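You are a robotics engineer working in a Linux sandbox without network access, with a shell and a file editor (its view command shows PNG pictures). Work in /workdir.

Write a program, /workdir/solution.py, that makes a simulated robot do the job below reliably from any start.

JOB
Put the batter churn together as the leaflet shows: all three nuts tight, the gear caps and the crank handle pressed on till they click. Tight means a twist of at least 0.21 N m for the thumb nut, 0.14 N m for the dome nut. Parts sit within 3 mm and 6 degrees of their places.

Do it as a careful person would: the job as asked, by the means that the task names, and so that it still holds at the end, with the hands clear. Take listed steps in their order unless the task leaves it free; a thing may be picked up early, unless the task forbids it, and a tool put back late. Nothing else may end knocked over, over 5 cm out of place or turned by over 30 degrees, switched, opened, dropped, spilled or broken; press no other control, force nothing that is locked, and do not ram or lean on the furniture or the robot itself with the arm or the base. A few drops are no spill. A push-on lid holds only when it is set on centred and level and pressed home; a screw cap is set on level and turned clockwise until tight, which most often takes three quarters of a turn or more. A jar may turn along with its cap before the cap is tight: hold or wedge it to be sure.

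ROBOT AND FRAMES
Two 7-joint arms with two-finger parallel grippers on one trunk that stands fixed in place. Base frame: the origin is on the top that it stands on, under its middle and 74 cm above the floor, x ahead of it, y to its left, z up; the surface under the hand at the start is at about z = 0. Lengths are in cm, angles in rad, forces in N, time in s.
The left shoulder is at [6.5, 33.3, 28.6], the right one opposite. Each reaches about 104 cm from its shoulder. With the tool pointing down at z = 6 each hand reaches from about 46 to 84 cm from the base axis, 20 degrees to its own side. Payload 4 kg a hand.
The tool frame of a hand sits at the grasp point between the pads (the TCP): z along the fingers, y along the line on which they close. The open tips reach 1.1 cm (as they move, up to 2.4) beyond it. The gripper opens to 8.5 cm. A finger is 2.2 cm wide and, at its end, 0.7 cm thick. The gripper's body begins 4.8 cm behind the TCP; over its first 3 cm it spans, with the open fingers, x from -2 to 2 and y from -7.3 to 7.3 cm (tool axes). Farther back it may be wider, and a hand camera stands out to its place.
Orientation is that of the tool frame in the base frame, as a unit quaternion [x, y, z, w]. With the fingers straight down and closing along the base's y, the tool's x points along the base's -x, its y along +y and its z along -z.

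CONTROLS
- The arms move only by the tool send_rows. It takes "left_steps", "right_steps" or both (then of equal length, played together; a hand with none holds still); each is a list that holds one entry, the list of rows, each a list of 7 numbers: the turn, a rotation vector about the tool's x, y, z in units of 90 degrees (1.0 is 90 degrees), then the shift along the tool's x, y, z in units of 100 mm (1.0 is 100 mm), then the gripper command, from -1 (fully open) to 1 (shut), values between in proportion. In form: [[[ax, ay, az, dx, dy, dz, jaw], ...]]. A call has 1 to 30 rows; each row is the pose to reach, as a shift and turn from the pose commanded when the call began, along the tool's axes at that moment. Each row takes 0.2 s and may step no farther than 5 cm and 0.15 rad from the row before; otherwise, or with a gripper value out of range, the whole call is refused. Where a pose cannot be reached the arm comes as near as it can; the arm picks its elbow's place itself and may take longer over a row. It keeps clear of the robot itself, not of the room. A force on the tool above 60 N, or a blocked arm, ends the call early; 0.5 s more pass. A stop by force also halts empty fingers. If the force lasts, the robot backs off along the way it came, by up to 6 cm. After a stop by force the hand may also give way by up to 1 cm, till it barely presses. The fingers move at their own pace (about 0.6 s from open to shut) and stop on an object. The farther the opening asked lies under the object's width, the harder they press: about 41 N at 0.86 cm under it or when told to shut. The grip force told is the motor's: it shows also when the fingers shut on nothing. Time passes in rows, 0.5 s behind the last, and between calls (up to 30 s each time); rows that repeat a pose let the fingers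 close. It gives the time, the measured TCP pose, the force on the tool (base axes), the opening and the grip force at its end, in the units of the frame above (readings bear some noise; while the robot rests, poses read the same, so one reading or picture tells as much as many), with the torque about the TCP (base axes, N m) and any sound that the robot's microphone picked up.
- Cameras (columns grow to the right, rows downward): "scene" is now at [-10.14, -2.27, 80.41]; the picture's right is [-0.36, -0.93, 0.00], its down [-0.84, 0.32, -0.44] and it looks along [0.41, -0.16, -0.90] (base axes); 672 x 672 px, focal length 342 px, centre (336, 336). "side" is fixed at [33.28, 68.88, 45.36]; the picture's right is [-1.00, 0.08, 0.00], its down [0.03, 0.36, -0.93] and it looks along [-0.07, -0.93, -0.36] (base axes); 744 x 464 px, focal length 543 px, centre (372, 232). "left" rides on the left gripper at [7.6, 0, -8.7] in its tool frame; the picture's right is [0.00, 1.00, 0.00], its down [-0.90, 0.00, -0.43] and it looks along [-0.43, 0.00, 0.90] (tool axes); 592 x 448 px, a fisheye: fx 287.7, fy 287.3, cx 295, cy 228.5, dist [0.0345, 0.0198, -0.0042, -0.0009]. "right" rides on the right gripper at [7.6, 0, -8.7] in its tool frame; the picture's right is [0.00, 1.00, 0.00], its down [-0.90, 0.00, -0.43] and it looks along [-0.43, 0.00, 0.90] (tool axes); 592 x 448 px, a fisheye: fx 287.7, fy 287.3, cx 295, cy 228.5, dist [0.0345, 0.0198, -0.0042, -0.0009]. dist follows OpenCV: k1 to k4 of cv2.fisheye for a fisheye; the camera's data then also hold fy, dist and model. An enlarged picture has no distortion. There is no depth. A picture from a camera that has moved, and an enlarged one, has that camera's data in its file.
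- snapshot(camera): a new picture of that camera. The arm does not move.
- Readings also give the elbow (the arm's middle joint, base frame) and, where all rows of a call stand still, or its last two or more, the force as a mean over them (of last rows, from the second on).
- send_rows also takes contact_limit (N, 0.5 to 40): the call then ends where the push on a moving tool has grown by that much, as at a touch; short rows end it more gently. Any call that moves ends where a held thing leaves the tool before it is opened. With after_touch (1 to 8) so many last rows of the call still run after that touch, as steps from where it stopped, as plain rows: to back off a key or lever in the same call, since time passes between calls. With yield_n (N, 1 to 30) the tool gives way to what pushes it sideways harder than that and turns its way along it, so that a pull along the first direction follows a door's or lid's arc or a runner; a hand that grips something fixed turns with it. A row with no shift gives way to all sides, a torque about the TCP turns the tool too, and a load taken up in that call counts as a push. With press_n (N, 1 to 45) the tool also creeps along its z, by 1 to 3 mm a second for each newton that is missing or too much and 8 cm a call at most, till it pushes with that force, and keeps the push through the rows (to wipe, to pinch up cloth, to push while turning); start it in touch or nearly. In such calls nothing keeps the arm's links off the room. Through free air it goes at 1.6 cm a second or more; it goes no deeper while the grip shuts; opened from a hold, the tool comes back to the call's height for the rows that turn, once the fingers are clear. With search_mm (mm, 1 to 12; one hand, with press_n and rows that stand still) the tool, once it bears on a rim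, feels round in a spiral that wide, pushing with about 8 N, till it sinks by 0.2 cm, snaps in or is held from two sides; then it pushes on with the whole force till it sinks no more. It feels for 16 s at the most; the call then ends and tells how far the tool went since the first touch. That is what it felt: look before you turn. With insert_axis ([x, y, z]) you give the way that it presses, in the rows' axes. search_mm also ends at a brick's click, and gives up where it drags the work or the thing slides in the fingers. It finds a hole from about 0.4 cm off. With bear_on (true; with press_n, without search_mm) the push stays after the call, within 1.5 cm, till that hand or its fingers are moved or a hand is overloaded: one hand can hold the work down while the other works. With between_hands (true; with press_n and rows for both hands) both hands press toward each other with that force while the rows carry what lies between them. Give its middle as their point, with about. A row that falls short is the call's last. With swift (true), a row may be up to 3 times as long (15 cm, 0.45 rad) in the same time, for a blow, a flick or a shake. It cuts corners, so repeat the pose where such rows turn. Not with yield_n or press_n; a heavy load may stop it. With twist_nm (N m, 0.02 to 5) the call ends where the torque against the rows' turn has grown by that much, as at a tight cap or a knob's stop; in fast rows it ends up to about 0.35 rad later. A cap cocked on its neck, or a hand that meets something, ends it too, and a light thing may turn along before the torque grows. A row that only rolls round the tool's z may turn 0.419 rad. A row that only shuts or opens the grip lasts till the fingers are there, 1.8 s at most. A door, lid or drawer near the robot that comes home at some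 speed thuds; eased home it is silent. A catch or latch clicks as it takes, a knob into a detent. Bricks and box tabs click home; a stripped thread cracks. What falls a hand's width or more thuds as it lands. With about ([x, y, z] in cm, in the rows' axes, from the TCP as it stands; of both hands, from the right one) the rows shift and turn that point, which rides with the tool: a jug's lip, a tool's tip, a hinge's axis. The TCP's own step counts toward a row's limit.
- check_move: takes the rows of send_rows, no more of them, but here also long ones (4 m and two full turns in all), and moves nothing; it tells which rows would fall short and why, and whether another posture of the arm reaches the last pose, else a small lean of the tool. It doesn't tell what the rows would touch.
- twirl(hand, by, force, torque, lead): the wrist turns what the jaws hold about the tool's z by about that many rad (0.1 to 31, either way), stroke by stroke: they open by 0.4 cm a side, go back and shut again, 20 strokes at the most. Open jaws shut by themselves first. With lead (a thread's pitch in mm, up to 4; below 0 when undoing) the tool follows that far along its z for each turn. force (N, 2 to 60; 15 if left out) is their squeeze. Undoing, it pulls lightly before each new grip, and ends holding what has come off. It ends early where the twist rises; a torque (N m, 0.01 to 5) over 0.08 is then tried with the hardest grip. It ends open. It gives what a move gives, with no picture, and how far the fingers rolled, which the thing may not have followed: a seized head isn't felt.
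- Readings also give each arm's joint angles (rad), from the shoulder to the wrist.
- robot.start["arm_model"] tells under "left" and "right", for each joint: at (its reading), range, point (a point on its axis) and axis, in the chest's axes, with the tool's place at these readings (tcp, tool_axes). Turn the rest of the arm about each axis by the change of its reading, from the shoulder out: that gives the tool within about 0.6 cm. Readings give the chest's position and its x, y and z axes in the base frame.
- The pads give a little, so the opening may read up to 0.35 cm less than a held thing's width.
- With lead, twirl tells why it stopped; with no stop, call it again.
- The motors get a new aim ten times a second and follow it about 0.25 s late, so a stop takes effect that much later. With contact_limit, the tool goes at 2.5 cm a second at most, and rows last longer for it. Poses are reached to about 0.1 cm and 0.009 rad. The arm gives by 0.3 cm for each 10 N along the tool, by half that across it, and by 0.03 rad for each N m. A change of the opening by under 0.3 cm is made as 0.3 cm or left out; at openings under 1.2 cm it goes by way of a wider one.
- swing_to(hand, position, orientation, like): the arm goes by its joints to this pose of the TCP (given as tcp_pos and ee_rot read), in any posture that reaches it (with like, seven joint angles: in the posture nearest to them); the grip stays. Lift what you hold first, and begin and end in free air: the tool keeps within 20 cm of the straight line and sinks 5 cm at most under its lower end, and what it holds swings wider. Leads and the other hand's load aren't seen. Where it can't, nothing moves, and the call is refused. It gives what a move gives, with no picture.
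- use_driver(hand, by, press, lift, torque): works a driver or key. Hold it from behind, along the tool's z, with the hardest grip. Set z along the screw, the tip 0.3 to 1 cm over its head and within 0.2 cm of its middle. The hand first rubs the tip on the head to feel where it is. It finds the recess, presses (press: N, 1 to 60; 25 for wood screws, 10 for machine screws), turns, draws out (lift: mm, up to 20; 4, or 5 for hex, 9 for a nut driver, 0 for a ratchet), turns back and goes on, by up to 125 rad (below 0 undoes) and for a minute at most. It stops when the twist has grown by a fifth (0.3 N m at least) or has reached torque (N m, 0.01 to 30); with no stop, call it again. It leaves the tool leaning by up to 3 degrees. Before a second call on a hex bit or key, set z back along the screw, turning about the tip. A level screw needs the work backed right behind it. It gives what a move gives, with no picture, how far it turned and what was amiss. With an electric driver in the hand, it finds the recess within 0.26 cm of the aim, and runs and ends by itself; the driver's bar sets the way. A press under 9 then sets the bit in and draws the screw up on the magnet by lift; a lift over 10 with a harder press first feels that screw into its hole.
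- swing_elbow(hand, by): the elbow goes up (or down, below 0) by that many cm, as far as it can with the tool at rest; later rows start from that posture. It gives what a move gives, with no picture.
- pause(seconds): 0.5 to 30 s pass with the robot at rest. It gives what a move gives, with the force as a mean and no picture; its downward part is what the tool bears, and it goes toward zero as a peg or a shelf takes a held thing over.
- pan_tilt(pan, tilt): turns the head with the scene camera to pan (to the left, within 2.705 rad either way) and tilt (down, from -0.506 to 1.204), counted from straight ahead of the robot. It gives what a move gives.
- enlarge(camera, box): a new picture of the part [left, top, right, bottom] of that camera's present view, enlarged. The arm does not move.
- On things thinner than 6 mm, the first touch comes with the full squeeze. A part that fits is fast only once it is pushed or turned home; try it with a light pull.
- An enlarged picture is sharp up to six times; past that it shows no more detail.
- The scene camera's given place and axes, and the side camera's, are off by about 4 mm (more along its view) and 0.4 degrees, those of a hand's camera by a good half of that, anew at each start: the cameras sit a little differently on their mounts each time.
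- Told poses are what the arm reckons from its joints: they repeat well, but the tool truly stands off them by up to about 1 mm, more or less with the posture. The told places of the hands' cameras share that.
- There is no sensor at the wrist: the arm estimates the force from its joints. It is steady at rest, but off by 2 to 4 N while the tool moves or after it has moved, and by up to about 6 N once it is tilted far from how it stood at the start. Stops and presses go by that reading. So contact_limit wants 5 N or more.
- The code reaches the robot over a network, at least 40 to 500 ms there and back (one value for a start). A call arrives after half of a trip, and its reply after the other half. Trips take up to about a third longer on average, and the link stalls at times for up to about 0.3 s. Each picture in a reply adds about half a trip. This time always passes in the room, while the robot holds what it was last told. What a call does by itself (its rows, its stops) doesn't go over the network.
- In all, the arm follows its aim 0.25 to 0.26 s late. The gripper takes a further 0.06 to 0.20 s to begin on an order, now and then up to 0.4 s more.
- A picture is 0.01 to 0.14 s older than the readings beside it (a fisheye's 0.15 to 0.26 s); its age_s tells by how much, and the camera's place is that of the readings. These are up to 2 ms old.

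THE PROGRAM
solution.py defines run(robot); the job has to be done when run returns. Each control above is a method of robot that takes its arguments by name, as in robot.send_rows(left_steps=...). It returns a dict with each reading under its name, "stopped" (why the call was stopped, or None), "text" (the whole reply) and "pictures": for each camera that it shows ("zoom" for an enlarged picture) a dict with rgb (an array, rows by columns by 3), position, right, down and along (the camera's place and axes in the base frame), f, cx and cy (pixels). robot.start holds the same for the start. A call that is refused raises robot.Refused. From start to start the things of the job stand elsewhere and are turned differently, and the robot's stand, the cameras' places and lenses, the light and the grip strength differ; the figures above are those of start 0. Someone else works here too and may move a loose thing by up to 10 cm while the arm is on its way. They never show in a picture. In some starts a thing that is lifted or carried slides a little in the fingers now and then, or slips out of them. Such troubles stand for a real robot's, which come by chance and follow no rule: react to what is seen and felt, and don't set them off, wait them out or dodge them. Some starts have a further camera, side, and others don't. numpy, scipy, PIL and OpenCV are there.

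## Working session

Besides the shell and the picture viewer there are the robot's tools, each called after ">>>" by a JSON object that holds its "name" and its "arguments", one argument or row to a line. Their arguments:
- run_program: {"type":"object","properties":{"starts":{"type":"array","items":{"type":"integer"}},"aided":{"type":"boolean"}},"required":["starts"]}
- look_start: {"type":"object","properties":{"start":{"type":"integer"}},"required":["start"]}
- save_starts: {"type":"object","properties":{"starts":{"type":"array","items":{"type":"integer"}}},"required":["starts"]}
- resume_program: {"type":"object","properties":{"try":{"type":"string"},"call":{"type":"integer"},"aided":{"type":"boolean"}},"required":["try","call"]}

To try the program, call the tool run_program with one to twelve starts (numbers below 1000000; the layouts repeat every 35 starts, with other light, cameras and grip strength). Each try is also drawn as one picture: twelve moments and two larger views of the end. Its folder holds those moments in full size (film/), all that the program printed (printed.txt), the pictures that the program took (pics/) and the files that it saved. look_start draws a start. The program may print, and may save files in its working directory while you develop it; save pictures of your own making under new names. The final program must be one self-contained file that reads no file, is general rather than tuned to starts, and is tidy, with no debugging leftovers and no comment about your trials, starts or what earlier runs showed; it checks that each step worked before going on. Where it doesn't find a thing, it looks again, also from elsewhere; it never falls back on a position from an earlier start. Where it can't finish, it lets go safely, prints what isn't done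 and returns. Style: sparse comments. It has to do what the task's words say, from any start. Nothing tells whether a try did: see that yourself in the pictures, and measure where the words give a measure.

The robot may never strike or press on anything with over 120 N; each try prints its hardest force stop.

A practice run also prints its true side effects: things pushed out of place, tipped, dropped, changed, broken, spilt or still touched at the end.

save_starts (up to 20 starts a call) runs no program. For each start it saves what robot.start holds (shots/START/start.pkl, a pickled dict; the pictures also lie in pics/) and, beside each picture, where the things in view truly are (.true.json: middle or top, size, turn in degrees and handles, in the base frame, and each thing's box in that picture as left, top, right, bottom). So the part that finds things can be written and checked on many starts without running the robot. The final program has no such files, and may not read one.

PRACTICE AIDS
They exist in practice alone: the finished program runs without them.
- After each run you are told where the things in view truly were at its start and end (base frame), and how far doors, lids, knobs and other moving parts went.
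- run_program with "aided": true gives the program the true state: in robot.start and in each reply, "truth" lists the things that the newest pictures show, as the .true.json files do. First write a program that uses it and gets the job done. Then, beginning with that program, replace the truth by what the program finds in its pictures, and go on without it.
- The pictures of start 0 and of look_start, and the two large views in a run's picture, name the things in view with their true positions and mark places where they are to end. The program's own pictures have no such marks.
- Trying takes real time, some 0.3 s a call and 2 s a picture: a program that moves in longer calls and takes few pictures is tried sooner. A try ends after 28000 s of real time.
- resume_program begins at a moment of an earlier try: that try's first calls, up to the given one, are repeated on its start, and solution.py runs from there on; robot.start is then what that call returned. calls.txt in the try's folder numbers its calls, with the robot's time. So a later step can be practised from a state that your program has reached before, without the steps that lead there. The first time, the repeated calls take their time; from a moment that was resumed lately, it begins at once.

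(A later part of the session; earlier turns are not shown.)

```bash
cd /workdir && ls && wc -l src/* && cat src/a_geometry.py src/b_shapes.py
```

```text
m1.py
m2.py
m3.py
mont.py
off.py
pics
runs
shots
solution.py
src
start0
tr.py
   86 src/a_geometry.py
  258 src/b_shapes.py
  193 src/c_vision.py
  146 src/d_arm.py
   76 src/x_lib.py
   17 src/x_survey.py
   31 src/z_debug.py
  807 total
"""Assembles the batter churn with two arms and their hand cameras. Lengths in cm, angles in rad."""
import itertools

import cv2
import numpy as np
from scipy.spatial import ConvexHull, cKDTree
from scipy.spatial.transform import Rotation

PI = np.pi
X, Y, UP = np.eye(3)


class Trouble(Exception):
    """A step did not work out."""


# ---------------------------------------------------------------- poses

def wrap(angle, period=2 * PI):
    return (angle + period / 2) % period - period / 2


def unit(v):
    return v / (np.linalg.norm(v, axis=-1, keepdims=True) + 1e-12)


def frame(position=(0, 0, 0), axes=None):
    pose = np.eye(4)
    pose[:3, 3] = position
    if axes is not None:
        pose[:3, :3] = axes
    return pose


def shift(x=0.0, y=0.0, z=0.0):
    return frame((x, y, z))


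def turn(axis, angle):
    return frame(axes=cv2.Rodrigues(np.asarray(axis, float) * angle)[0])


def twist(six):
    return frame(six[:3], cv2.Rodrigues(np.array(six[3:6], float))[0])


def six_of(pose):
    return np.r_[pose[:3, 3], Rotation.from_matrix(pose[:3, :3]).as_rotvec()]


def inverse(pose):
    return frame(-pose[:3, :3].T @ pose[:3, 3], pose[:3, :3].T)


def apply(pose, points):
    return np.asarray(points, float) @ pose[:3, :3].T + pose[:3, 3]


def upright(position, yaw=0.0):
    return frame(position) @ turn(UP, yaw)


def along(position, z_axis, x_hint):
    z = unit(np.asarray(z_axis, float))
    y = unit(np.cross(z, x_hint))
    return frame(position, np.column_stack([np.cross(y, z), y, z]))


def yaw_of(pose):
    return np.arctan2(pose[1, 0], pose[0, 0])


def tilt_of(pose):
    return np.arccos(np.clip(pose[2, 2], -1, 1))


def heading(angle):
    return np.array([np.cos(angle), np.sin(angle), 0.0])


def apart(a, b):
    return np.linalg.norm(np.asarray(a)[:2] - np.asarray(b)[:2])


DOWN = frame(axes=np.diag([1.0, -1.0, -1.0]))


# ---------------------------------------------------------------- shapes

# How a face differs from what lies beside it, as a direction in log RGB.
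ANY = (0, 0, 0)
LIGHT = (0.58, 0.58, 0.58)
DARK = (-0.58, -0.58, -0.58)
RED = (0.8, -0.6, -0.2)
GREEN = (-0.9, 0.7, 0.2)
BRASS = (0.4, 0.4, -0.8)
PALE = (-0.7, 0.2, 0.7)
UNSEEN = (np.nan,) * 3


def ring(radius, count=24):
    angles = np.arange(count) * 2 * PI / count
    return radius * np.column_stack([np.cos(angles), np.sin(angles)])


def oblong(half_x, half_y, corner=0.0):
    if not corner:
        return np.array([(1, 1), (-1, 1), (-1, -1), (1, -1)]) * (half_x, half_y)
    return np.array([oblong(half_x - corner, half_y - corner)[k] + corner * heading((k + j / 4) * PI / 2)[:2]
                     for k in range(4) for j in range(5)])


def toothed(root, tip, count):
    steps = ((-0.29, root), (-0.16, tip), (0.16, tip), (0.29, root))
    return np.array([radius * heading((k + part) * 2 * PI / count)[:2] for k in range(count) for part, radius in steps])


def lifted(outline, z, at=(0, 0)):
    return np.column_stack([outline + at, np.full(len(outline), float(z))])


class Shape:
    """A rigid thing as edges to look for, convex solids that hide edges, and points to keep clear of.

    An edge row holds a point, its tangent, the normals of its two faces, and
    its contrast as an outline and as a crease.
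    """

    def __init__(self, spacing=0.25):
        self.spacing = spacing
        self.edges = np.zeros((0, 6, 3))
        self.cloud = np.zeros((0, 3))
        self.cones = []
        self.solids = []

    def edge(self, a, b, face, other, outline=ANY, crease=ANY):
        count = max(1, int(np.linalg.norm(b - a) / self.spacing))
        rows = [(a + (b - a) * (k + 1) / (count + 1), unit(b - a), face, other, outline, crease) for k in range(count)]
        self.edges = np.concatenate([self.edges, np.array(rows, float)])
        return self

    def rim(self, outline, z, at=(0, 0), tones=(ANY, ANY), hole=False, under=False, slope=0.0):
        corners = lifted(outline, z, at)
        for a, b in zip(corners, np.roll(corners, -1, 0)):
            side = unit(np.cross(b - a, UP)) * (-1 if hole else 1)
            self.edge(a, b, -UP if under else UP, unit(side + slope * UP), *tones)
        return self

    def circle(self, radius, z, at=(0, 0), **options):
        count = int(np.clip(2 * PI * radius / self.spacing, 16, 72))
        return self.rim(ring(radius / np.cos(PI / count), count), z, at, **options)

    def solid(self, corners):
        hull = ConvexHull(corners)
        self.solids.append(np.unique(hull.equations.round(4), axis=0))
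        points = []
        for a, b, c in corners[hull.simplices]:
            n = int(max(np.linalg.norm(b - a), np.linalg.norm(c - a), np.linalg.norm(c - b)) / (3 * self.spacing)) + 1
            i, j = np.triu_indices(n + 1)
            points.append(a + np.outer(i, b - a) / n + np.outer(n - j, c - a) / n)
        points = np.concatenate(points)
        keep = np.unique(np.round(points / (2 * self.spacing)), axis=0, return_index=True)[1]
        self.cloud = np.concatenate([self.cloud, points[keep]])
        return self

    def slab(self, outline, z0, z1, at=(0, 0)):
        return self.solid(np.concatenate([lifted(outline, z0, at), lifted(outline, z1, at)]))

    def prism(self, outline, z0, z1, at=(0, 0), tone=ANY, crease=LIGHT, base=True, uprights=False):
        self.slab(outline, z0, z1, at).rim(outline, z1, at, (tone, crease))
        if base:
            self.rim(outline, z0, at, (tone, UNSEEN), under=True)
        if uprights:
            low = lifted(outline, z0, at)
            sides = unit(np.cross(np.roll(low, -1, 0) - low, UP))
            for corner, face, other in zip(low, sides, np.roll(sides, 1, 0)):
                self.edge(corner, corner + (z1 - z0) * UP, face, other, tone, UNSEEN)
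        return self

    def rod(self, a, b, r0, r1, tone=ANY):
        self.cones.append((np.array(a, float), np.array(b, float), r0, r1, tone))
        return self

    def cone(self, z0, z1, r0, r1=None, at=(0, 0), tone=ANY, top=LIGHT, base=True, sides=True):
        r1 = r0 if r1 is None else r1
        slope = (r0 - r1) / (z1 - z0)
        self.solid(np.concatenate([lifted(ring(r0, 16), z0, at), lifted(ring(r1, 16), z1, at)]))
        if sides:
            self.rod((*at, z0), (*at, z1), r0, r1, tone)
        if top is not None:
            self.circle(r1, z1, at, tones=(tone, top), slope=slope)
        if base:
            self.circle(r0, z0, at, tones=(tone, ANY), under=True, slope=slope)
        return self

    def moved(self, pose):
        copy = Shape(self.spacing)
        copy.edges = self.edges.copy()
        copy.edges[:, 0] = apply(pose, self.edges[:, 0])
        copy.edges[:, 1:4] = self.edges[:, 1:4] @ pose[:3, :3].T
        copy.cloud = apply(pose, self.cloud)
        copy.cones = [(apply(pose, a), apply(pose, b), *rest) for a, b, *rest in self.cones]
        copy.solids = [planes @ inverse(pose) for planes in self.solids]
        return copy

    def __add__(self, other):
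        both = Shape(self.spacing)
        both.edges = np.concatenate([self.edges, other.edges])
        both.cloud = np.concatenate([self.cloud, other.cloud])
        both.cones, both.solids = self.cones + other.cones, self.solids + other.solids
        return both

    def hides(self, points, eye, inset=0.03):
        hidden = np.zeros(len(points), bool)
        for planes in self.solids:
            depth = points @ planes[:, :3].T + planes[:, 3] + inset
            rate = (eye - points) @ planes[:, :3].T
            cross = -depth / np.where(abs(rate) < 1e-9, 1e-9, rate)
            enter = np.where(rate <= -1e-9, cross, 0).max(1)
            leave = np.where(rate > -1e-9, cross, 1).min(1)
            hidden |= enter < leave
        return hidden

    def seen_from(self, eye):
        """Rows of point, tangent, outward direction and contrast for the edges that show."""
        point, tangent, face, other, outline, crease = self.edges.transpose(1, 0, 2)
        sight = unit(eye - point)
        first, second = (face * sight).sum(1), (other * sight).sum(1)
        both = ((first > 0) & (second > 0))[:, None]
        tone = np.where(both & (second > 0.06)[:, None], crease, outline)
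        rows = [np.stack([point, tangent, np.where(both, other, face + other), tone], 1)[(first > 0) | (second > 0)]]
        for a, b, r0, r1, tone in self.cones:
            length, axis = np.linalg.norm(b - a), unit(b - a)
            rise = (eye - a) @ axis
            across = eye - a - rise * axis
            cosine = (r0 + (r1 - r0) * rise / length) / (np.linalg.norm(across) + 1e-9)
            if abs(cosine) > 0.95:
                continue
            count = max(1, int(length / self.spacing))
            for sign in (1, -1):
                out = cosine * unit(across) + sign * np.sqrt(1 - cosine ** 2) * np.cross(axis, unit(across))
                start, run = a + r0 * out, b - a + (r1 - r0) * out
                rows.append(np.array([(start + run * (k + 1) / (count + 1), unit(run), out, tone) for k in range(count)]))
        rows = np.concatenate(rows)
        rows = rows[~np.isnan(rows[:, 3, 0])]
        return rows[~self.hides(rows[:, 0], eye)]


# Places on the foot, and on the bridge as counted from the middle of its top.
POST_X, FOOT_TOP, BRIDGE_TOP, STUD_TOP = 10.8, 1.2, 11.4, 12.5
BEATER_X, SLOT_X, GEAR_Z, CAP_Z, CRANK_Z, DOME_Z, PIN_TOP = 3.4, 6.3, 0.7, 2.5, 4.1, 5.3, 6.2
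CRANK_REACH, CRANK_THICK = 5.75, 1.1
SMALL_TEETH, LARGE_TEETH = 16, 29


def stud_shape():
    return Shape(0.15).cone(-1.1, -0.13, 0.4, top=None, base=False).cone(-0.13, 0, 0.4, 0.3, top=ANY, base=False)


def foot_shape():
    shape = Shape(0.6).prism(oblong(13, 7.5, 2.5), 0, FOOT_TOP, tone=RED, crease=UNSEEN, base=False)
    for x in (POST_X, -POST_X):
        post = Shape(0.15).circle(1.0, 10.2, (x, 0), tones=(PALE, PALE)).slab(ring(0.4, 8), 10.2, STUD_TOP - 0.1, (x, 0))
        shape = shape + post.circle(0.3, STUD_TOP, (x, 0)) + Shape(0.3).slab(ring(1.0, 16), FOOT_TOP, 10.2, (x, 0))
    return shape


def bowl_shape():
    shape = Shape(0.5).circle(8.24, 7.6, slope=-9).circle(5.84, 0.22, tones=(ANY, ANY))
    for k in range(16):
        a, b = heading(k * PI / 8), heading((k + 1) * PI / 8)
        shape.solid(np.array([r * side + z * UP for side in (a, b) for r, z in ((8.0, 2), (8.1, 2), (8.1, 7.5), (8.2, 7.5))]))
    return shape


def bridge_shape():
    shape = Shape(0.7).prism(oblong(12.5, 2.7, 1.3), -1.2, 0, tone=RED, crease=UNSEEN)
    fine = Shape(0.25).cone(0, GEAR_Z, 0.9, tone=PALE, top=PALE, base=False, sides=False)
    fine.slab(ring(0.4, 12), GEAR_Z, DOME_Z).slab(ring(0.3, 8), DOME_Z, PIN_TOP - 0.1).circle(0.2, PIN_TOP)
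    for sign in (1, -1):
        fine.circle(0.475, 0, (sign * POST_X, 0), tones=(ANY, LIGHT), hole=True)
        fine.circle(1.65, 0, (sign * BEATER_X, 0), tones=(RED, LIGHT), hole=True)
        fine.rim(oblong(0.76, 0.28), 0, (sign * SLOT_X, 0), (ANY, LIGHT), hole=True)
    return fine + shape


def thumb_nut_shape():
    shape = Shape(0.2).cone(0, 1.2, 1.31, tone=BRASS, top=LIGHT)
    return shape.circle(0.43, 1.2, tones=(ANY, LIGHT), hole=True)


def wiper_shape():
    head = Shape(0.2).prism(oblong(0.87, 0.77, 0.18), 0, 1.97, tone=GREEN, crease=UNSEEN, uprights=True)
    blade = Shape(0.3).prism(oblong(0.7, 0.22), -7.4, 0.1, tone=GREEN, crease=UNSEEN, base=False, uprights=True)
    return head + blade + Shape(0.1).rim(oblong(0.7, 0.22), -7.4, tones=(GREEN, UNSEEN), under=True)


def beater_shape():
    shape = Shape(0.22).cone(0, 0.7, 1.9, top=ANY).cone(-0.95, 0, 1.6, top=None, base=False)
    shape.cone(-1.2, -0.95, 1.43, 1.6, top=None).cone(-3.3, -1.2, 0.25, top=None, base=False)
    shape.prism(oblong(0.325, 0.325), 0.7, CAP_Z, crease=ANY, base=False, uprights=True)
    shape.cone(CAP_Z, 3.15, 0.28, top=ANY, base=False)
    wire = ((0.3, -3.3), (1.35, -4.9), (1.35, -7.5), (0.85, -8.5), (0, -8.75))
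    for k in range(4):
        bends = [r * heading(k * PI / 2) + z * UP for r, z in wire]
        for a, b in zip(bends[:3], bends[1:]):
            shape.rod(a, b, 0.08, 0.08)
        shape.cloud = np.concatenate([shape.cloud, bends])
    return shape


def small_gear_shape():
    shape = Shape(0.1).rim(oblong(0.4, 0.4), 1.8, tones=(LIGHT, LIGHT), hole=True)
    shape.rim(toothed(1.11, 1.28, SMALL_TEETH), 1.8, tones=(ANY, LIGHT))
    return shape + Shape(0.2).slab(ring(1.12, 16), 0, 1.8)


def large_gear_shape():
    shape = Shape(0.2).slab(ring(2.1, 20), 0, 1.4).rim(toothed(2.09, 2.26, LARGE_TEETH), 1.4, tones=(ANY, LIGHT))
    shape.cone(1.4, 3.4, 1.25, top=ANY, base=False).prism(oblong(0.74, 0.74), 3.4, 4.5, base=False)
    return shape + Shape(0.12).circle(0.44, 4.5, tones=(LIGHT, LIGHT), hole=True)


def cap_shape():
    shape = Shape(0.15).cone(0, 1.0, 0.8, tone=DARK, top=UNSEEN)
    return shape.cone(1.0, 1.3, 0.8, 0.5, tone=DARK, base=False)


def crank_shape():
    half = [(6.7, 0.35), (6.05, 0.9), (0.8, 1.5), (-0.8, 1.5), (-1.5, 0.8)]
    outline = np.array(half + [(x, -y) for x, y in half[::-1]])
    shape = Shape(0.25).prism(outline, 0, CRANK_THICK, tone=RED, crease=UNSEEN)
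    shape.slab(ring(0.33, 12), CRANK_THICK, 2.4, (CRANK_REACH, 0)).circle(0.27, 2.5, (CRANK_REACH, 0))
    return shape + Shape(0.15).rim(oblong(0.8, 0.8), CRANK_THICK, tones=(RED, LIGHT), hole=True)


def dome_nut_shape():
    return Shape(0.2).cone(0, 1.2, 1.25, top=ANY).cone(1.2, 1.8, 1.25, 0.8, top=ANY, base=False)


def handle_shape():
    shape = Shape(0.2).cone(0, 3.2, 0.9, 1.24, tone=DARK, top=UNSEEN)
    return shape.cone(3.2, 3.6, 1.24, 1.0, tone=DARK, base=False)
```

```bash
cd /workdir && cat src/c_vision.py src/d_arm.py src/z_debug.py src/x_survey.py
```

```text
# ---------------------------------------------------------------- seeing

CAMERA_LEAN = 0.4447
MOUNT = frame((7.57, 0, -8.7)) @ turn(Y, -CAMERA_LEAN) @ turn(UP, PI / 2)


def tip_reach(opening):
    return 2.4 - 5.7 * (1 - np.sqrt(1 - ((opening / 2 - 0.5) / 5.7) ** 2))


def hand_boxes(opening):
    """The gripper as boxes (low corner, high corner) in the tool frame, for one side of y."""
    gap, tip = opening / 2, tip_reach(opening)
    return np.array([
        [(-1.1, gap, tip - 1.8), (1.1, gap + 0.8, tip)],
        [(-1.15, gap, tip - 3.8), (1.15, gap + 1.5, tip - 1.8)],
        [(-1.95, gap * 0.8, tip - 5.5), (1.95, gap + 2.9, tip - 3.8)],
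        [(-2.0, 0, -8.0), (2.0, 4.9 + gap * 0.57, min(tip - 5.5, -4.8))],
        [(-3.2, 0, -14.0), (3.2, 3.8, -7.0)],
        [(-5.8, 0, -11.5), (-3.0, 1.8, -7.0)],
        [(3.0, 0, -12.0), (9.7, 1.6, -7.6)],
        [(0.0, 0, -15.8), (8.2, 4.7, -12.3)]])


class View:
    """A hand camera's picture with the place it was taken from."""

    def __init__(self, picture, tool, mount, opening):
        self.rgb, self.tool, self.opening = np.ascontiguousarray(picture["rgb"]), tool, opening
        self.focal = np.array([picture["f"], picture.get("fy", picture["f"])])
        self.centre = np.array([picture["cx"], picture["cy"]])
        self.bend = picture["dist"] if picture.get("model") == "fisheye" else None
        self.size = np.array(self.rgb.shape[1::-1])
        self.smooth = cv2.GaussianBlur(self.rgb.astype(np.float32), (0, 0), 0.8)
        self.cache = {}
        self.pose = tool @ mount
        self.fingers = Shape()
        for (low, high), flip in itertools.product(hand_boxes(opening)[:5], (1, -1)):
            planes = np.column_stack([np.r_[np.eye(3), -np.eye(3)] * (1, flip, 1), np.r_[-high, low]])
            self.fingers.solids.append(planes @ inverse(tool))

    @property
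    def eye(self):
        return self.pose[:3, 3]

    def pixels(self, local):
        if self.bend is None:
            return self.centre + self.focal * local[..., :2] / np.maximum(local[..., 2:], 0.1)
        radius = np.linalg.norm(local[..., :2], axis=-1, keepdims=True) + 1e-9
        angle = np.arctan2(radius, local[..., 2:])
        return self.centre + self.focal * local[..., :2] / radius * angle * np.polyval([*self.bend[::-1], 1], angle ** 2)

    def project(self, points):
        return self.pixels(apply(inverse(self.pose), points))

    def shows(self, points, margin=4):
        uv = self.project(points)
        inside = ((uv > margin) & (uv < self.size - 1 - margin)).all(1)
        return inside & ~self.fingers.hides(points, self.eye, -0.06)

    def scale(self, point):
        return self.focal[0] / np.linalg.norm(point - self.eye)

    def slopes(self, blur):
        level = int(np.clip(np.round(np.log2(max(blur, 1e-3) / 1.1)), 0, 4))
        if level not in self.cache:
            image = self.smooth
            for _ in range(level):
                image = cv2.pyrDown(image)
            image = cv2.GaussianBlur(np.log(image + 14), (0, 0), 0.8)
            self.cache[level] = [cv2.Sobel(image, -1, dx, 1 - dx, scale=0.4) for dx in (1, 0)]
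        return 2 ** level, self.cache[level]

    def sight(self, shape, pose, cover=None):
        """The shape's edge points that show here, with their normals in the picture and their contrast."""
        rows = shape.seen_from(apply(inverse(pose), self.eye))
        points = apply(pose, rows[:, 0])
        keep = self.shows(points)
        if cover is not None:
            keep &= ~cover.hides(points, self.eye, -0.04)
        rows = rows[keep]
        uv, ahead, out = (self.project(apply(pose, rows[:, 0] + 0.01 * step)) for step in (0, rows[:, 1], rows[:, 2]))
        normal = unit(ahead - uv)[:, ::-1] * (1, -1)
        normal *= np.where(((out - uv) * normal).sum(1) < 0, -1, 1)[:, None]
        return rows[:, 0], uv, normal, rows[:, 3]

    def nearest_edges(self, uv, normal, tone, reach):
        """How far along each normal the best edge lies, and how strong it is."""
        steps = np.arange(-reach - 1.5, reach + 1.6, 0.5)
        line = uv[:, None] + normal[:, None] * steps[:, None]
        profile = sum(sample(self.smooth, line + k * (normal[:, ::-1] * (1, -1))[:, None]) for k in (-1.5, 0, 1.5)) / 3
        level = cv2.blur(profile, (11, 1), borderType=cv2.BORDER_REPLICATE)[:, 2:-2] + 14
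        strength = contrast((profile[:, :-4] - profile[:, 4:]) / level, tone[:, None])
        steps, rows = steps[2:-2], np.arange(len(uv))
        peaks = (strength[:, 1:-1] >= strength[:, :-2]) & (strength[:, 1:-1] >= strength[:, 2:])
        merit = peaks * np.sqrt(np.maximum(strength[:, 1:-1], 0)) * np.exp(-0.5 * (steps[1:-1] / (0.6 * reach)) ** 2)
        k = merit.argmax(1) + 1
        before, peak, after = strength[rows, k - 1], strength[rows, k], strength[rows, k + 1]
        offset = steps[k] + 0.25 * np.clip((before - after) / np.minimum(before - 2 * peak + after, -1e-9), -1, 1)
        return offset, peak * peaks[rows, k - 1]


def sample(image, uv):
    uv = uv.astype(np.float32)
    return cv2.remap(image, uv[..., 0], uv[..., 1], cv2.INTER_LINEAR, borderMode=cv2.BORDER_REPLICATE)


def contrast(step, tone):
    return np.where(tone.any(-1), (step * tone).sum(-1), 0.8 * np.linalg.norm(step, axis=-1))


def lattice(reach, step, axes=(X, Y)):
    ticks = np.arange(-int(reach / step), int(reach / step) + 1) * step
    return np.array(list(itertools.product(ticks, repeat=len(axes)))) @ np.array(axes)


def scan(shape, views, poses, offsets, step, cover=None, keep=3):
    """Tries each pose at each offset; returns the few that match the edges in the views best."""
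    results = []
    for pose in poses:
        total, count = np.zeros(len(offsets)), 6
        for view in views:
            points, _, normal, tone = view.sight(shape, pose, cover)
            if not len(points):
                continue
            some = np.unique(np.linspace(0, len(points) - 1, 120).astype(int))
            points, normal, tone = apply(pose, points[some]), normal[some].astype(np.float32), tone[some]
            shrink, (across, down) = view.slopes(0.7 * step * view.scale(pose[:3, 3]))
            uv = view.project(points + offsets[:, None]) / shrink
            across, down = sample(across, uv), sample(down, uv)
            outward = contrast(-across * normal[:, :1] - down * normal[:, 1:], tone.astype(np.float32))
            sideways = 0.8 * np.linalg.norm(across * normal[:, 1:] - down * normal[:, :1], axis=-1)
            total += np.tanh((outward - 0.7 * sideways) / 0.2).sum(1)
            count += len(points)
        for _ in range(min(keep, 2)):
            best = total.argmax()
            results.append((total[best] / count, frame(offsets[best]) @ pose))
            total[np.linalg.norm(offsets - offsets[best], axis=1) < 2.5 * step] = -1e9
    return [pose for _, pose in sorted(results, key=lambda result: -result[0])[:keep]]


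def matches(shape, view, pose, reach, cover=None):
    """Model points with the picture's edge points that belong to them."""
    points, uv, normal, tone = view.sight(shape, pose, cover)
    if not len(points):
        return points, uv, normal, np.zeros(0)
    offset, strength = view.nearest_edges(uv, normal, tone, reach)
    return points, uv + normal * offset[:, None], normal, np.clip((strength - 0.025) / 0.06, 0, 1)


def solve(misses, values, spread, weight, softness, rounds=3):
    """Robust least squares on pixel misses, with the values drawn toward zero by their spread."""
    for _ in range(rounds):
        miss = misses(values)
        slope = np.column_stack([(misses(values + 1e-4 * step) - miss) / 1e-4 for step in np.eye(len(values))])
        trust = 0.25 * weight / (1 + (miss / softness) ** 2) / max(softness, 1) ** 2
        normal = slope.T @ (slope * trust[:, None]) + np.diag(spread ** -2.0)
        values = values - np.linalg.solve(normal, slope.T @ (trust * miss) + values / spread ** 2)
    return values, np.linalg.inv(normal)


class Fit:
    """A shape's pose refined on the edges in some views, with the share of its edges that were found."""

    def __init__(self, shape, views, pose, spread, reach=0.25, cover=None, prior=None):
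        prior = pose if prior is None else prior
        spread, values = np.array(spread, float), six_of(inverse(prior) @ pose)
        self.pose, self.score, self.count, self.doubt = pose, 0.0, 0, spread
        for share in (1, 0.7, 0.45, 0.3, 0.15, 0.1):
            reaches = [max(2.5, share * reach * view.scale(self.pose[:3, 3])) for view in views]
            found = [matches(shape, view, self.pose, r, cover) for view, r in zip(views, reaches)]
            weight = np.concatenate([match[3] for match in found])
            if len(weight) < 8:
                return

            def misses(values):
                placed = prior @ twist(values)
                return np.concatenate([((view.project(apply(placed, points)) - uv) * normal).sum(1)
                                       for view, (points, uv, normal, _) in zip(views, found)])

            values, doubt = solve(misses, values, spread, weight, max(0.8, np.mean(reaches) / 4), 2)
            self.pose, self.doubt = prior @ twist(values), np.sqrt(np.diag(doubt))
        slack = np.concatenate([np.full(len(match[3]), np.hypot(0.9, 0.012 * view.scale(self.pose[:3, 3])))
                                for view, match in zip(views, found)])
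        self.count = len(weight)
        self.score = (weight * np.exp(-0.5 * (misses(values) / slack) ** 2)).sum() / (self.count + 4)


def locate(shape, views, poses, offsets, step, spread, cover=None, keep=3):
    starts = scan(shape, views, poses, offsets, step, cover, keep)
    return max((Fit(shape, views, start, spread, 1.8 * step, cover) for start in starts), key=lambda fit: fit.score)


# ---------------------------------------------------------------- arms

def box_distance(points, low, high):
    beyond = np.maximum(low - points, points - high)
    return np.linalg.norm(np.maximum(beyond, 0), axis=-1) + np.minimum(beyond.max(-1), 0)


def link_distance(points, a, b):
    share = np.clip((points - a) @ (b - a) / ((b - a) @ (b - a)), 0, 1)
    return np.linalg.norm(points - a - share[:, None] * (b - a), axis=1)


class Linkage:
    """An arm as shoulder, elbow and wrist joints, sized from the robot's own model of it."""

    def __init__(self, model, chest):
        pose, points, axes = np.eye(4), [], []
        for at, point, axis in zip(model["at"], model["point"], model["axis"]):
            points.append(apply(pose, point) + chest)
            axes.append(pose[:3, :3] @ axis)
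            pose = pose @ frame(point) @ turn(unit(np.array(axis)), -at) @ frame(-np.array(point))
        self.shoulder = np.r_[points[0][:2], points[1][2]]
        self.lengths = np.diff([points[1][2], points[3][2], points[5][2], (apply(pose, model["tcp"]) + chest)[2]])
        self.signs = np.round(np.sum(axes, axis=1))
        self.low, self.high = np.array(model["range"]).T

    def forward(self, joints):
        """The tool's pose, the elbow and the wrist."""
        a, pose, stops = joints * self.signs, frame(self.shoulder), []
        for k, length in enumerate(self.lengths):
            pose = pose @ turn(UP, a[2 * k]) @ turn(Y, a[2 * k + 1]) @ shift(z=length)
            stops.append(pose[:3, 3])
        return pose @ turn(UP, a[6] + PI), stops[0], stops[1]

    def solve(self, tool, roll_margin=0.2):
        """The elbow-up joint angles for a tool pose, or None."""
        upper, lower, last = self.lengths
        wrist = tool[:3, 3] - last * tool[:3, 2] - self.shoulder
        span = np.linalg.norm(wrist)
        if not 15 < span < upper + lower - 1:
            return None
        swing = np.arctan2(wrist[1], wrist[0])
        lean = np.arctan2(np.hypot(*wrist[:2]), wrist[2]) - np.arccos((upper ** 2 + span ** 2 - lower ** 2) / (2 * upper * span))
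        bend = PI - np.arccos((upper ** 2 + lower ** 2 - span ** 2) / (2 * upper * lower))
        rest = turn(Y, -lean - bend) @ turn(UP, -swing) @ tool @ turn(UP, PI)
        spin = np.arctan2(rest[1, 2], rest[0, 2]) if np.hypot(rest[0, 2], rest[1, 2]) > 0.02 else 0.0
        spin = wrap(spin, PI) if abs(spin) > 2.2 else spin
        rest = turn(UP, -spin) @ rest
        nod = np.arctan2(rest[0, 2], rest[2, 2])
        joints = np.array([swing, lean, 0, bend, spin, nod, yaw_of(turn(Y, -nod) @ rest)]) * self.signs
        margin = np.array([0.8, 0.1, 0, 0.06, 0.3, 0.08, roll_margin])
        if lean < -0.6 or (joints < self.low + margin).any() or (joints > self.high - margin).any():
            return None
        return joints

    def links(self, joints):
        """Capsules (end, end, radius) round the arm from its base to the gripper."""
        tool, elbow, wrist = self.forward(joints)
        return [(self.shoulder * (1, 1, 0), self.shoulder - 8 * UP, 5.0), (self.shoulder, elbow, 6.0),
                (elbow, wrist, 5.2), (wrist, tool[:3, 3] - 17 * tool[:3, 2], 4.6)]


class Hand:
    def __init__(self, robot, side, readings):
        self.robot, self.side, self.readings = robot, side, readings
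        self.linkage = Linkage(robot.start["arm_model"][side], np.array(robot.start["chest position"]))
        self.lens = View(robot.start.get("pictures", robot.start)[side], np.eye(4), MOUNT, 0)
        self.mount = MOUNT
        self.jaw = -1.0
        self.load = None
        self.grip = None
        self.heard = ""

    def read(self, name):
        return np.array(self.readings[f"{self.side}_{name}"], float)

    @property
    def pose(self):
        return frame(self.read("tcp_pos"), Rotation.from_quat(self.read("ee_rot")).as_matrix())

    @property
    def joints(self):
        return self.read("joint angles")

    @property
    def opening(self):
        return float(self.read("grip_width"))

    def call(self, control, **arguments):
        reply = getattr(self.robot, control)(**arguments)
        self.readings.update(reply)
        self.heard += reply["text"]
        return reply

    def rows(self, steps, **options):
        rows = [[*(step[3:] / (PI / 2)), *(step[:3] / 10), self.jaw] for step in np.array(steps, float)]
        return self.call("send_rows", **{self.side + "_steps": [np.array(rows).tolist()]}, **options)

    def move(self, target, pace=2.5, **options):
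        """Goes straight to a pose, by pace cm a row; returns why it was stopped, if it was."""
        while True:
            way = six_of(inverse(self.pose) @ target)
            roll_only = np.linalg.norm(way[:3]) < 0.3 and np.linalg.norm(way[3:5]) < 0.02
            count = int(max(np.linalg.norm(way[:3]) / pace, np.linalg.norm(way[3:]) / (0.13 if roll_only else 0.1))) + 1
            before = self.pose
            stopped = self.rows([way * (k + 1) / count for k in range(min(count, 30))], **options)["stopped"]
            if stopped or count <= 30 or np.allclose(before, self.pose, atol=0.05):
                return stopped

    def settle(self, target, within=0.025):
        for _ in range(5):
            miss = six_of(inverse(self.pose) @ target)
            if np.linalg.norm(miss[:2]) < within and abs(miss[2]) < 0.1 and np.linalg.norm(miss[3:]) < 0.008:
                break
            self.move(target)

    def swing(self, target, joints):
        try:
            reply = self.call("swing_to", hand=self.side, position=target[:3, 3].tolist(), like=joints.tolist(),
                              orientation=Rotation.from_matrix(target[:3, :3]).as_quat().tolist())
        except self.robot.Refused:
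            return False
        return not reply["stopped"] and np.linalg.norm(self.pose[:3, 3] - target[:3, 3]) < 0.5

    def open(self, width):
        self.jaw = float(np.clip(1 - width / 4.25, -1, 1))
        self.rows([np.zeros(6)])

    def glance(self):
        self.call("pause", seconds=0.5)
        picture = self.robot.snapshot(camera=self.side)["pictures"][self.side]
        return View(picture, self.pose, self.mount, self.opening)

    def look(self, points, border=0.6):
        """An enlarged picture that takes in the points."""
        self.call("pause", seconds=0.5)
        local = apply(inverse(self.pose @ self.mount), points)
        uv = np.clip(self.lens.pixels(local), 0, self.lens.size)
        half = np.ptp(uv, axis=0).max() / 2 + border * self.lens.focal[0] / np.linalg.norm(local, axis=1).mean()
        half = np.clip(half, 48, 200)
        middle = np.clip((uv.min(0) + uv.max(0)) / 2, half, self.lens.size - half)
        box = [int(edge) for edge in (*(middle - half), *(middle + half))]
        picture = self.robot.enlarge(camera=self.side, box=box)["pictures"]["zoom"]
        return View(picture, self.pose, self.mount, self.opening)


# ======== development harness (not part of the final file)
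import pickle, time, traceback, sys
_L = open('log.txt', 'w'); _T0 = time.time()
np.set_printoptions(precision=2, suppress=True, linewidth=200)
def dbg(*a): print(*a, file=_L, flush=True)
class _Spy:
    def __init__(s, robot): s.r = robot; s.start = robot.start; s.Refused = robot.Refused; s.n = 0; s.pics = 0
    def __getattr__(s, name):
        def f(**k):
            side = k.get('hand') or k.get('camera') or ('left' if 'left_steps' in k else 'right' if 'right_steps' in k else '')
            opt = {a: b for a, b in k.items() if a not in ('left_steps', 'right_steps', 'hand', 'camera', 'orientation', 'like', 'position', 'box')}
            try: r = getattr(s.r, name)(**k)
            except s.r.Refused as e:
                dbg('   REFUSED', name, side, k.get('position'), e); raise
            s.n += 1
            extra = [l for l in r['text'].split('\n') if not l.startswith(('time_s', 'left_', 'right_', 'chest', 'head', 'left joints', 'right joints', 'truth'))]
            if name in ('enlarge', 'snapshot'): s.pics += 1; return r
            if name == 'pause' and not extra: return r
            h = side or 'left'; st = k.get(h + '_steps')
            dbg(f"   #{s.n} t{r.get('time_s', 0):.0f} {h[0]} {name[:5]}", f"{len(st[0])}r j{st[0][-1][6]:.2f}" if st else '', opt or '', r.get(h + '_tcp_pos'), 'F', r.get(h + '_force'), 'w', r.get(h + '_grip_width'), r.get(h + '_gripper_force'),
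                ('STOP ' + str(r['stopped'])) if r['stopped'] else '', ' | '.join(e for e in extra if e != r['stopped']))
            return r
        return f
_run = run
def run(robot):
    spy = _Spy(robot)
    try: _run(spy)
    except Exception:
        dbg(traceback.format_exc()); print(traceback.format_exc()[-600:])
    dbg('real', round(time.time() - _T0), 'cpu', round(time.process_time()), 'calls', spy.n, 'pics', spy.pics)
def run(robot):
    rd=dict(robot.start); H={s:Hand(robot,s,rd) for s in('left','right')}; out=[]
    def go(h,T):
        q=h.linkage.solve(T)
        ok=q is not None and h.swing(T,q); dbg(h.side,T[:3,3].round(),None if q is None else q.round(2),ok); return ok
    def shot(h):
        h.call('pause',seconds=.5); p=robot.snapshot(camera=h.side)['pictures'][h.side]
        out.append((h.side,p,h.pose,{k:H[k].joints for k in H}))
    for h in H.values():
        p=h.pose[:3,3]; h.move(frame((min(p[0],38)-p[0],0,max(p[2],36)-p[2]))@h.pose)
    go(H['left'],upright((30,42,38),-1.2)@DOWN)
    for side,s in(('right',-1),('left',1)):
        h=H[side]
        for (x,y),yaw in [((34,30),-1.9),((32,30),-0.8),((30,30),0.3),((30,34),1.3)] if s<0 else [((32,36),-1.3),((32,30),0.3),((32,10),0.0),((32,14),-1.9)]:
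            T=upright((x,s*y,38),s*yaw)@DOWN@turn(Y,0.2)
            if go(h,T): shot(h)
    pickle.dump(out,open('survey.pkl','wb'))
```

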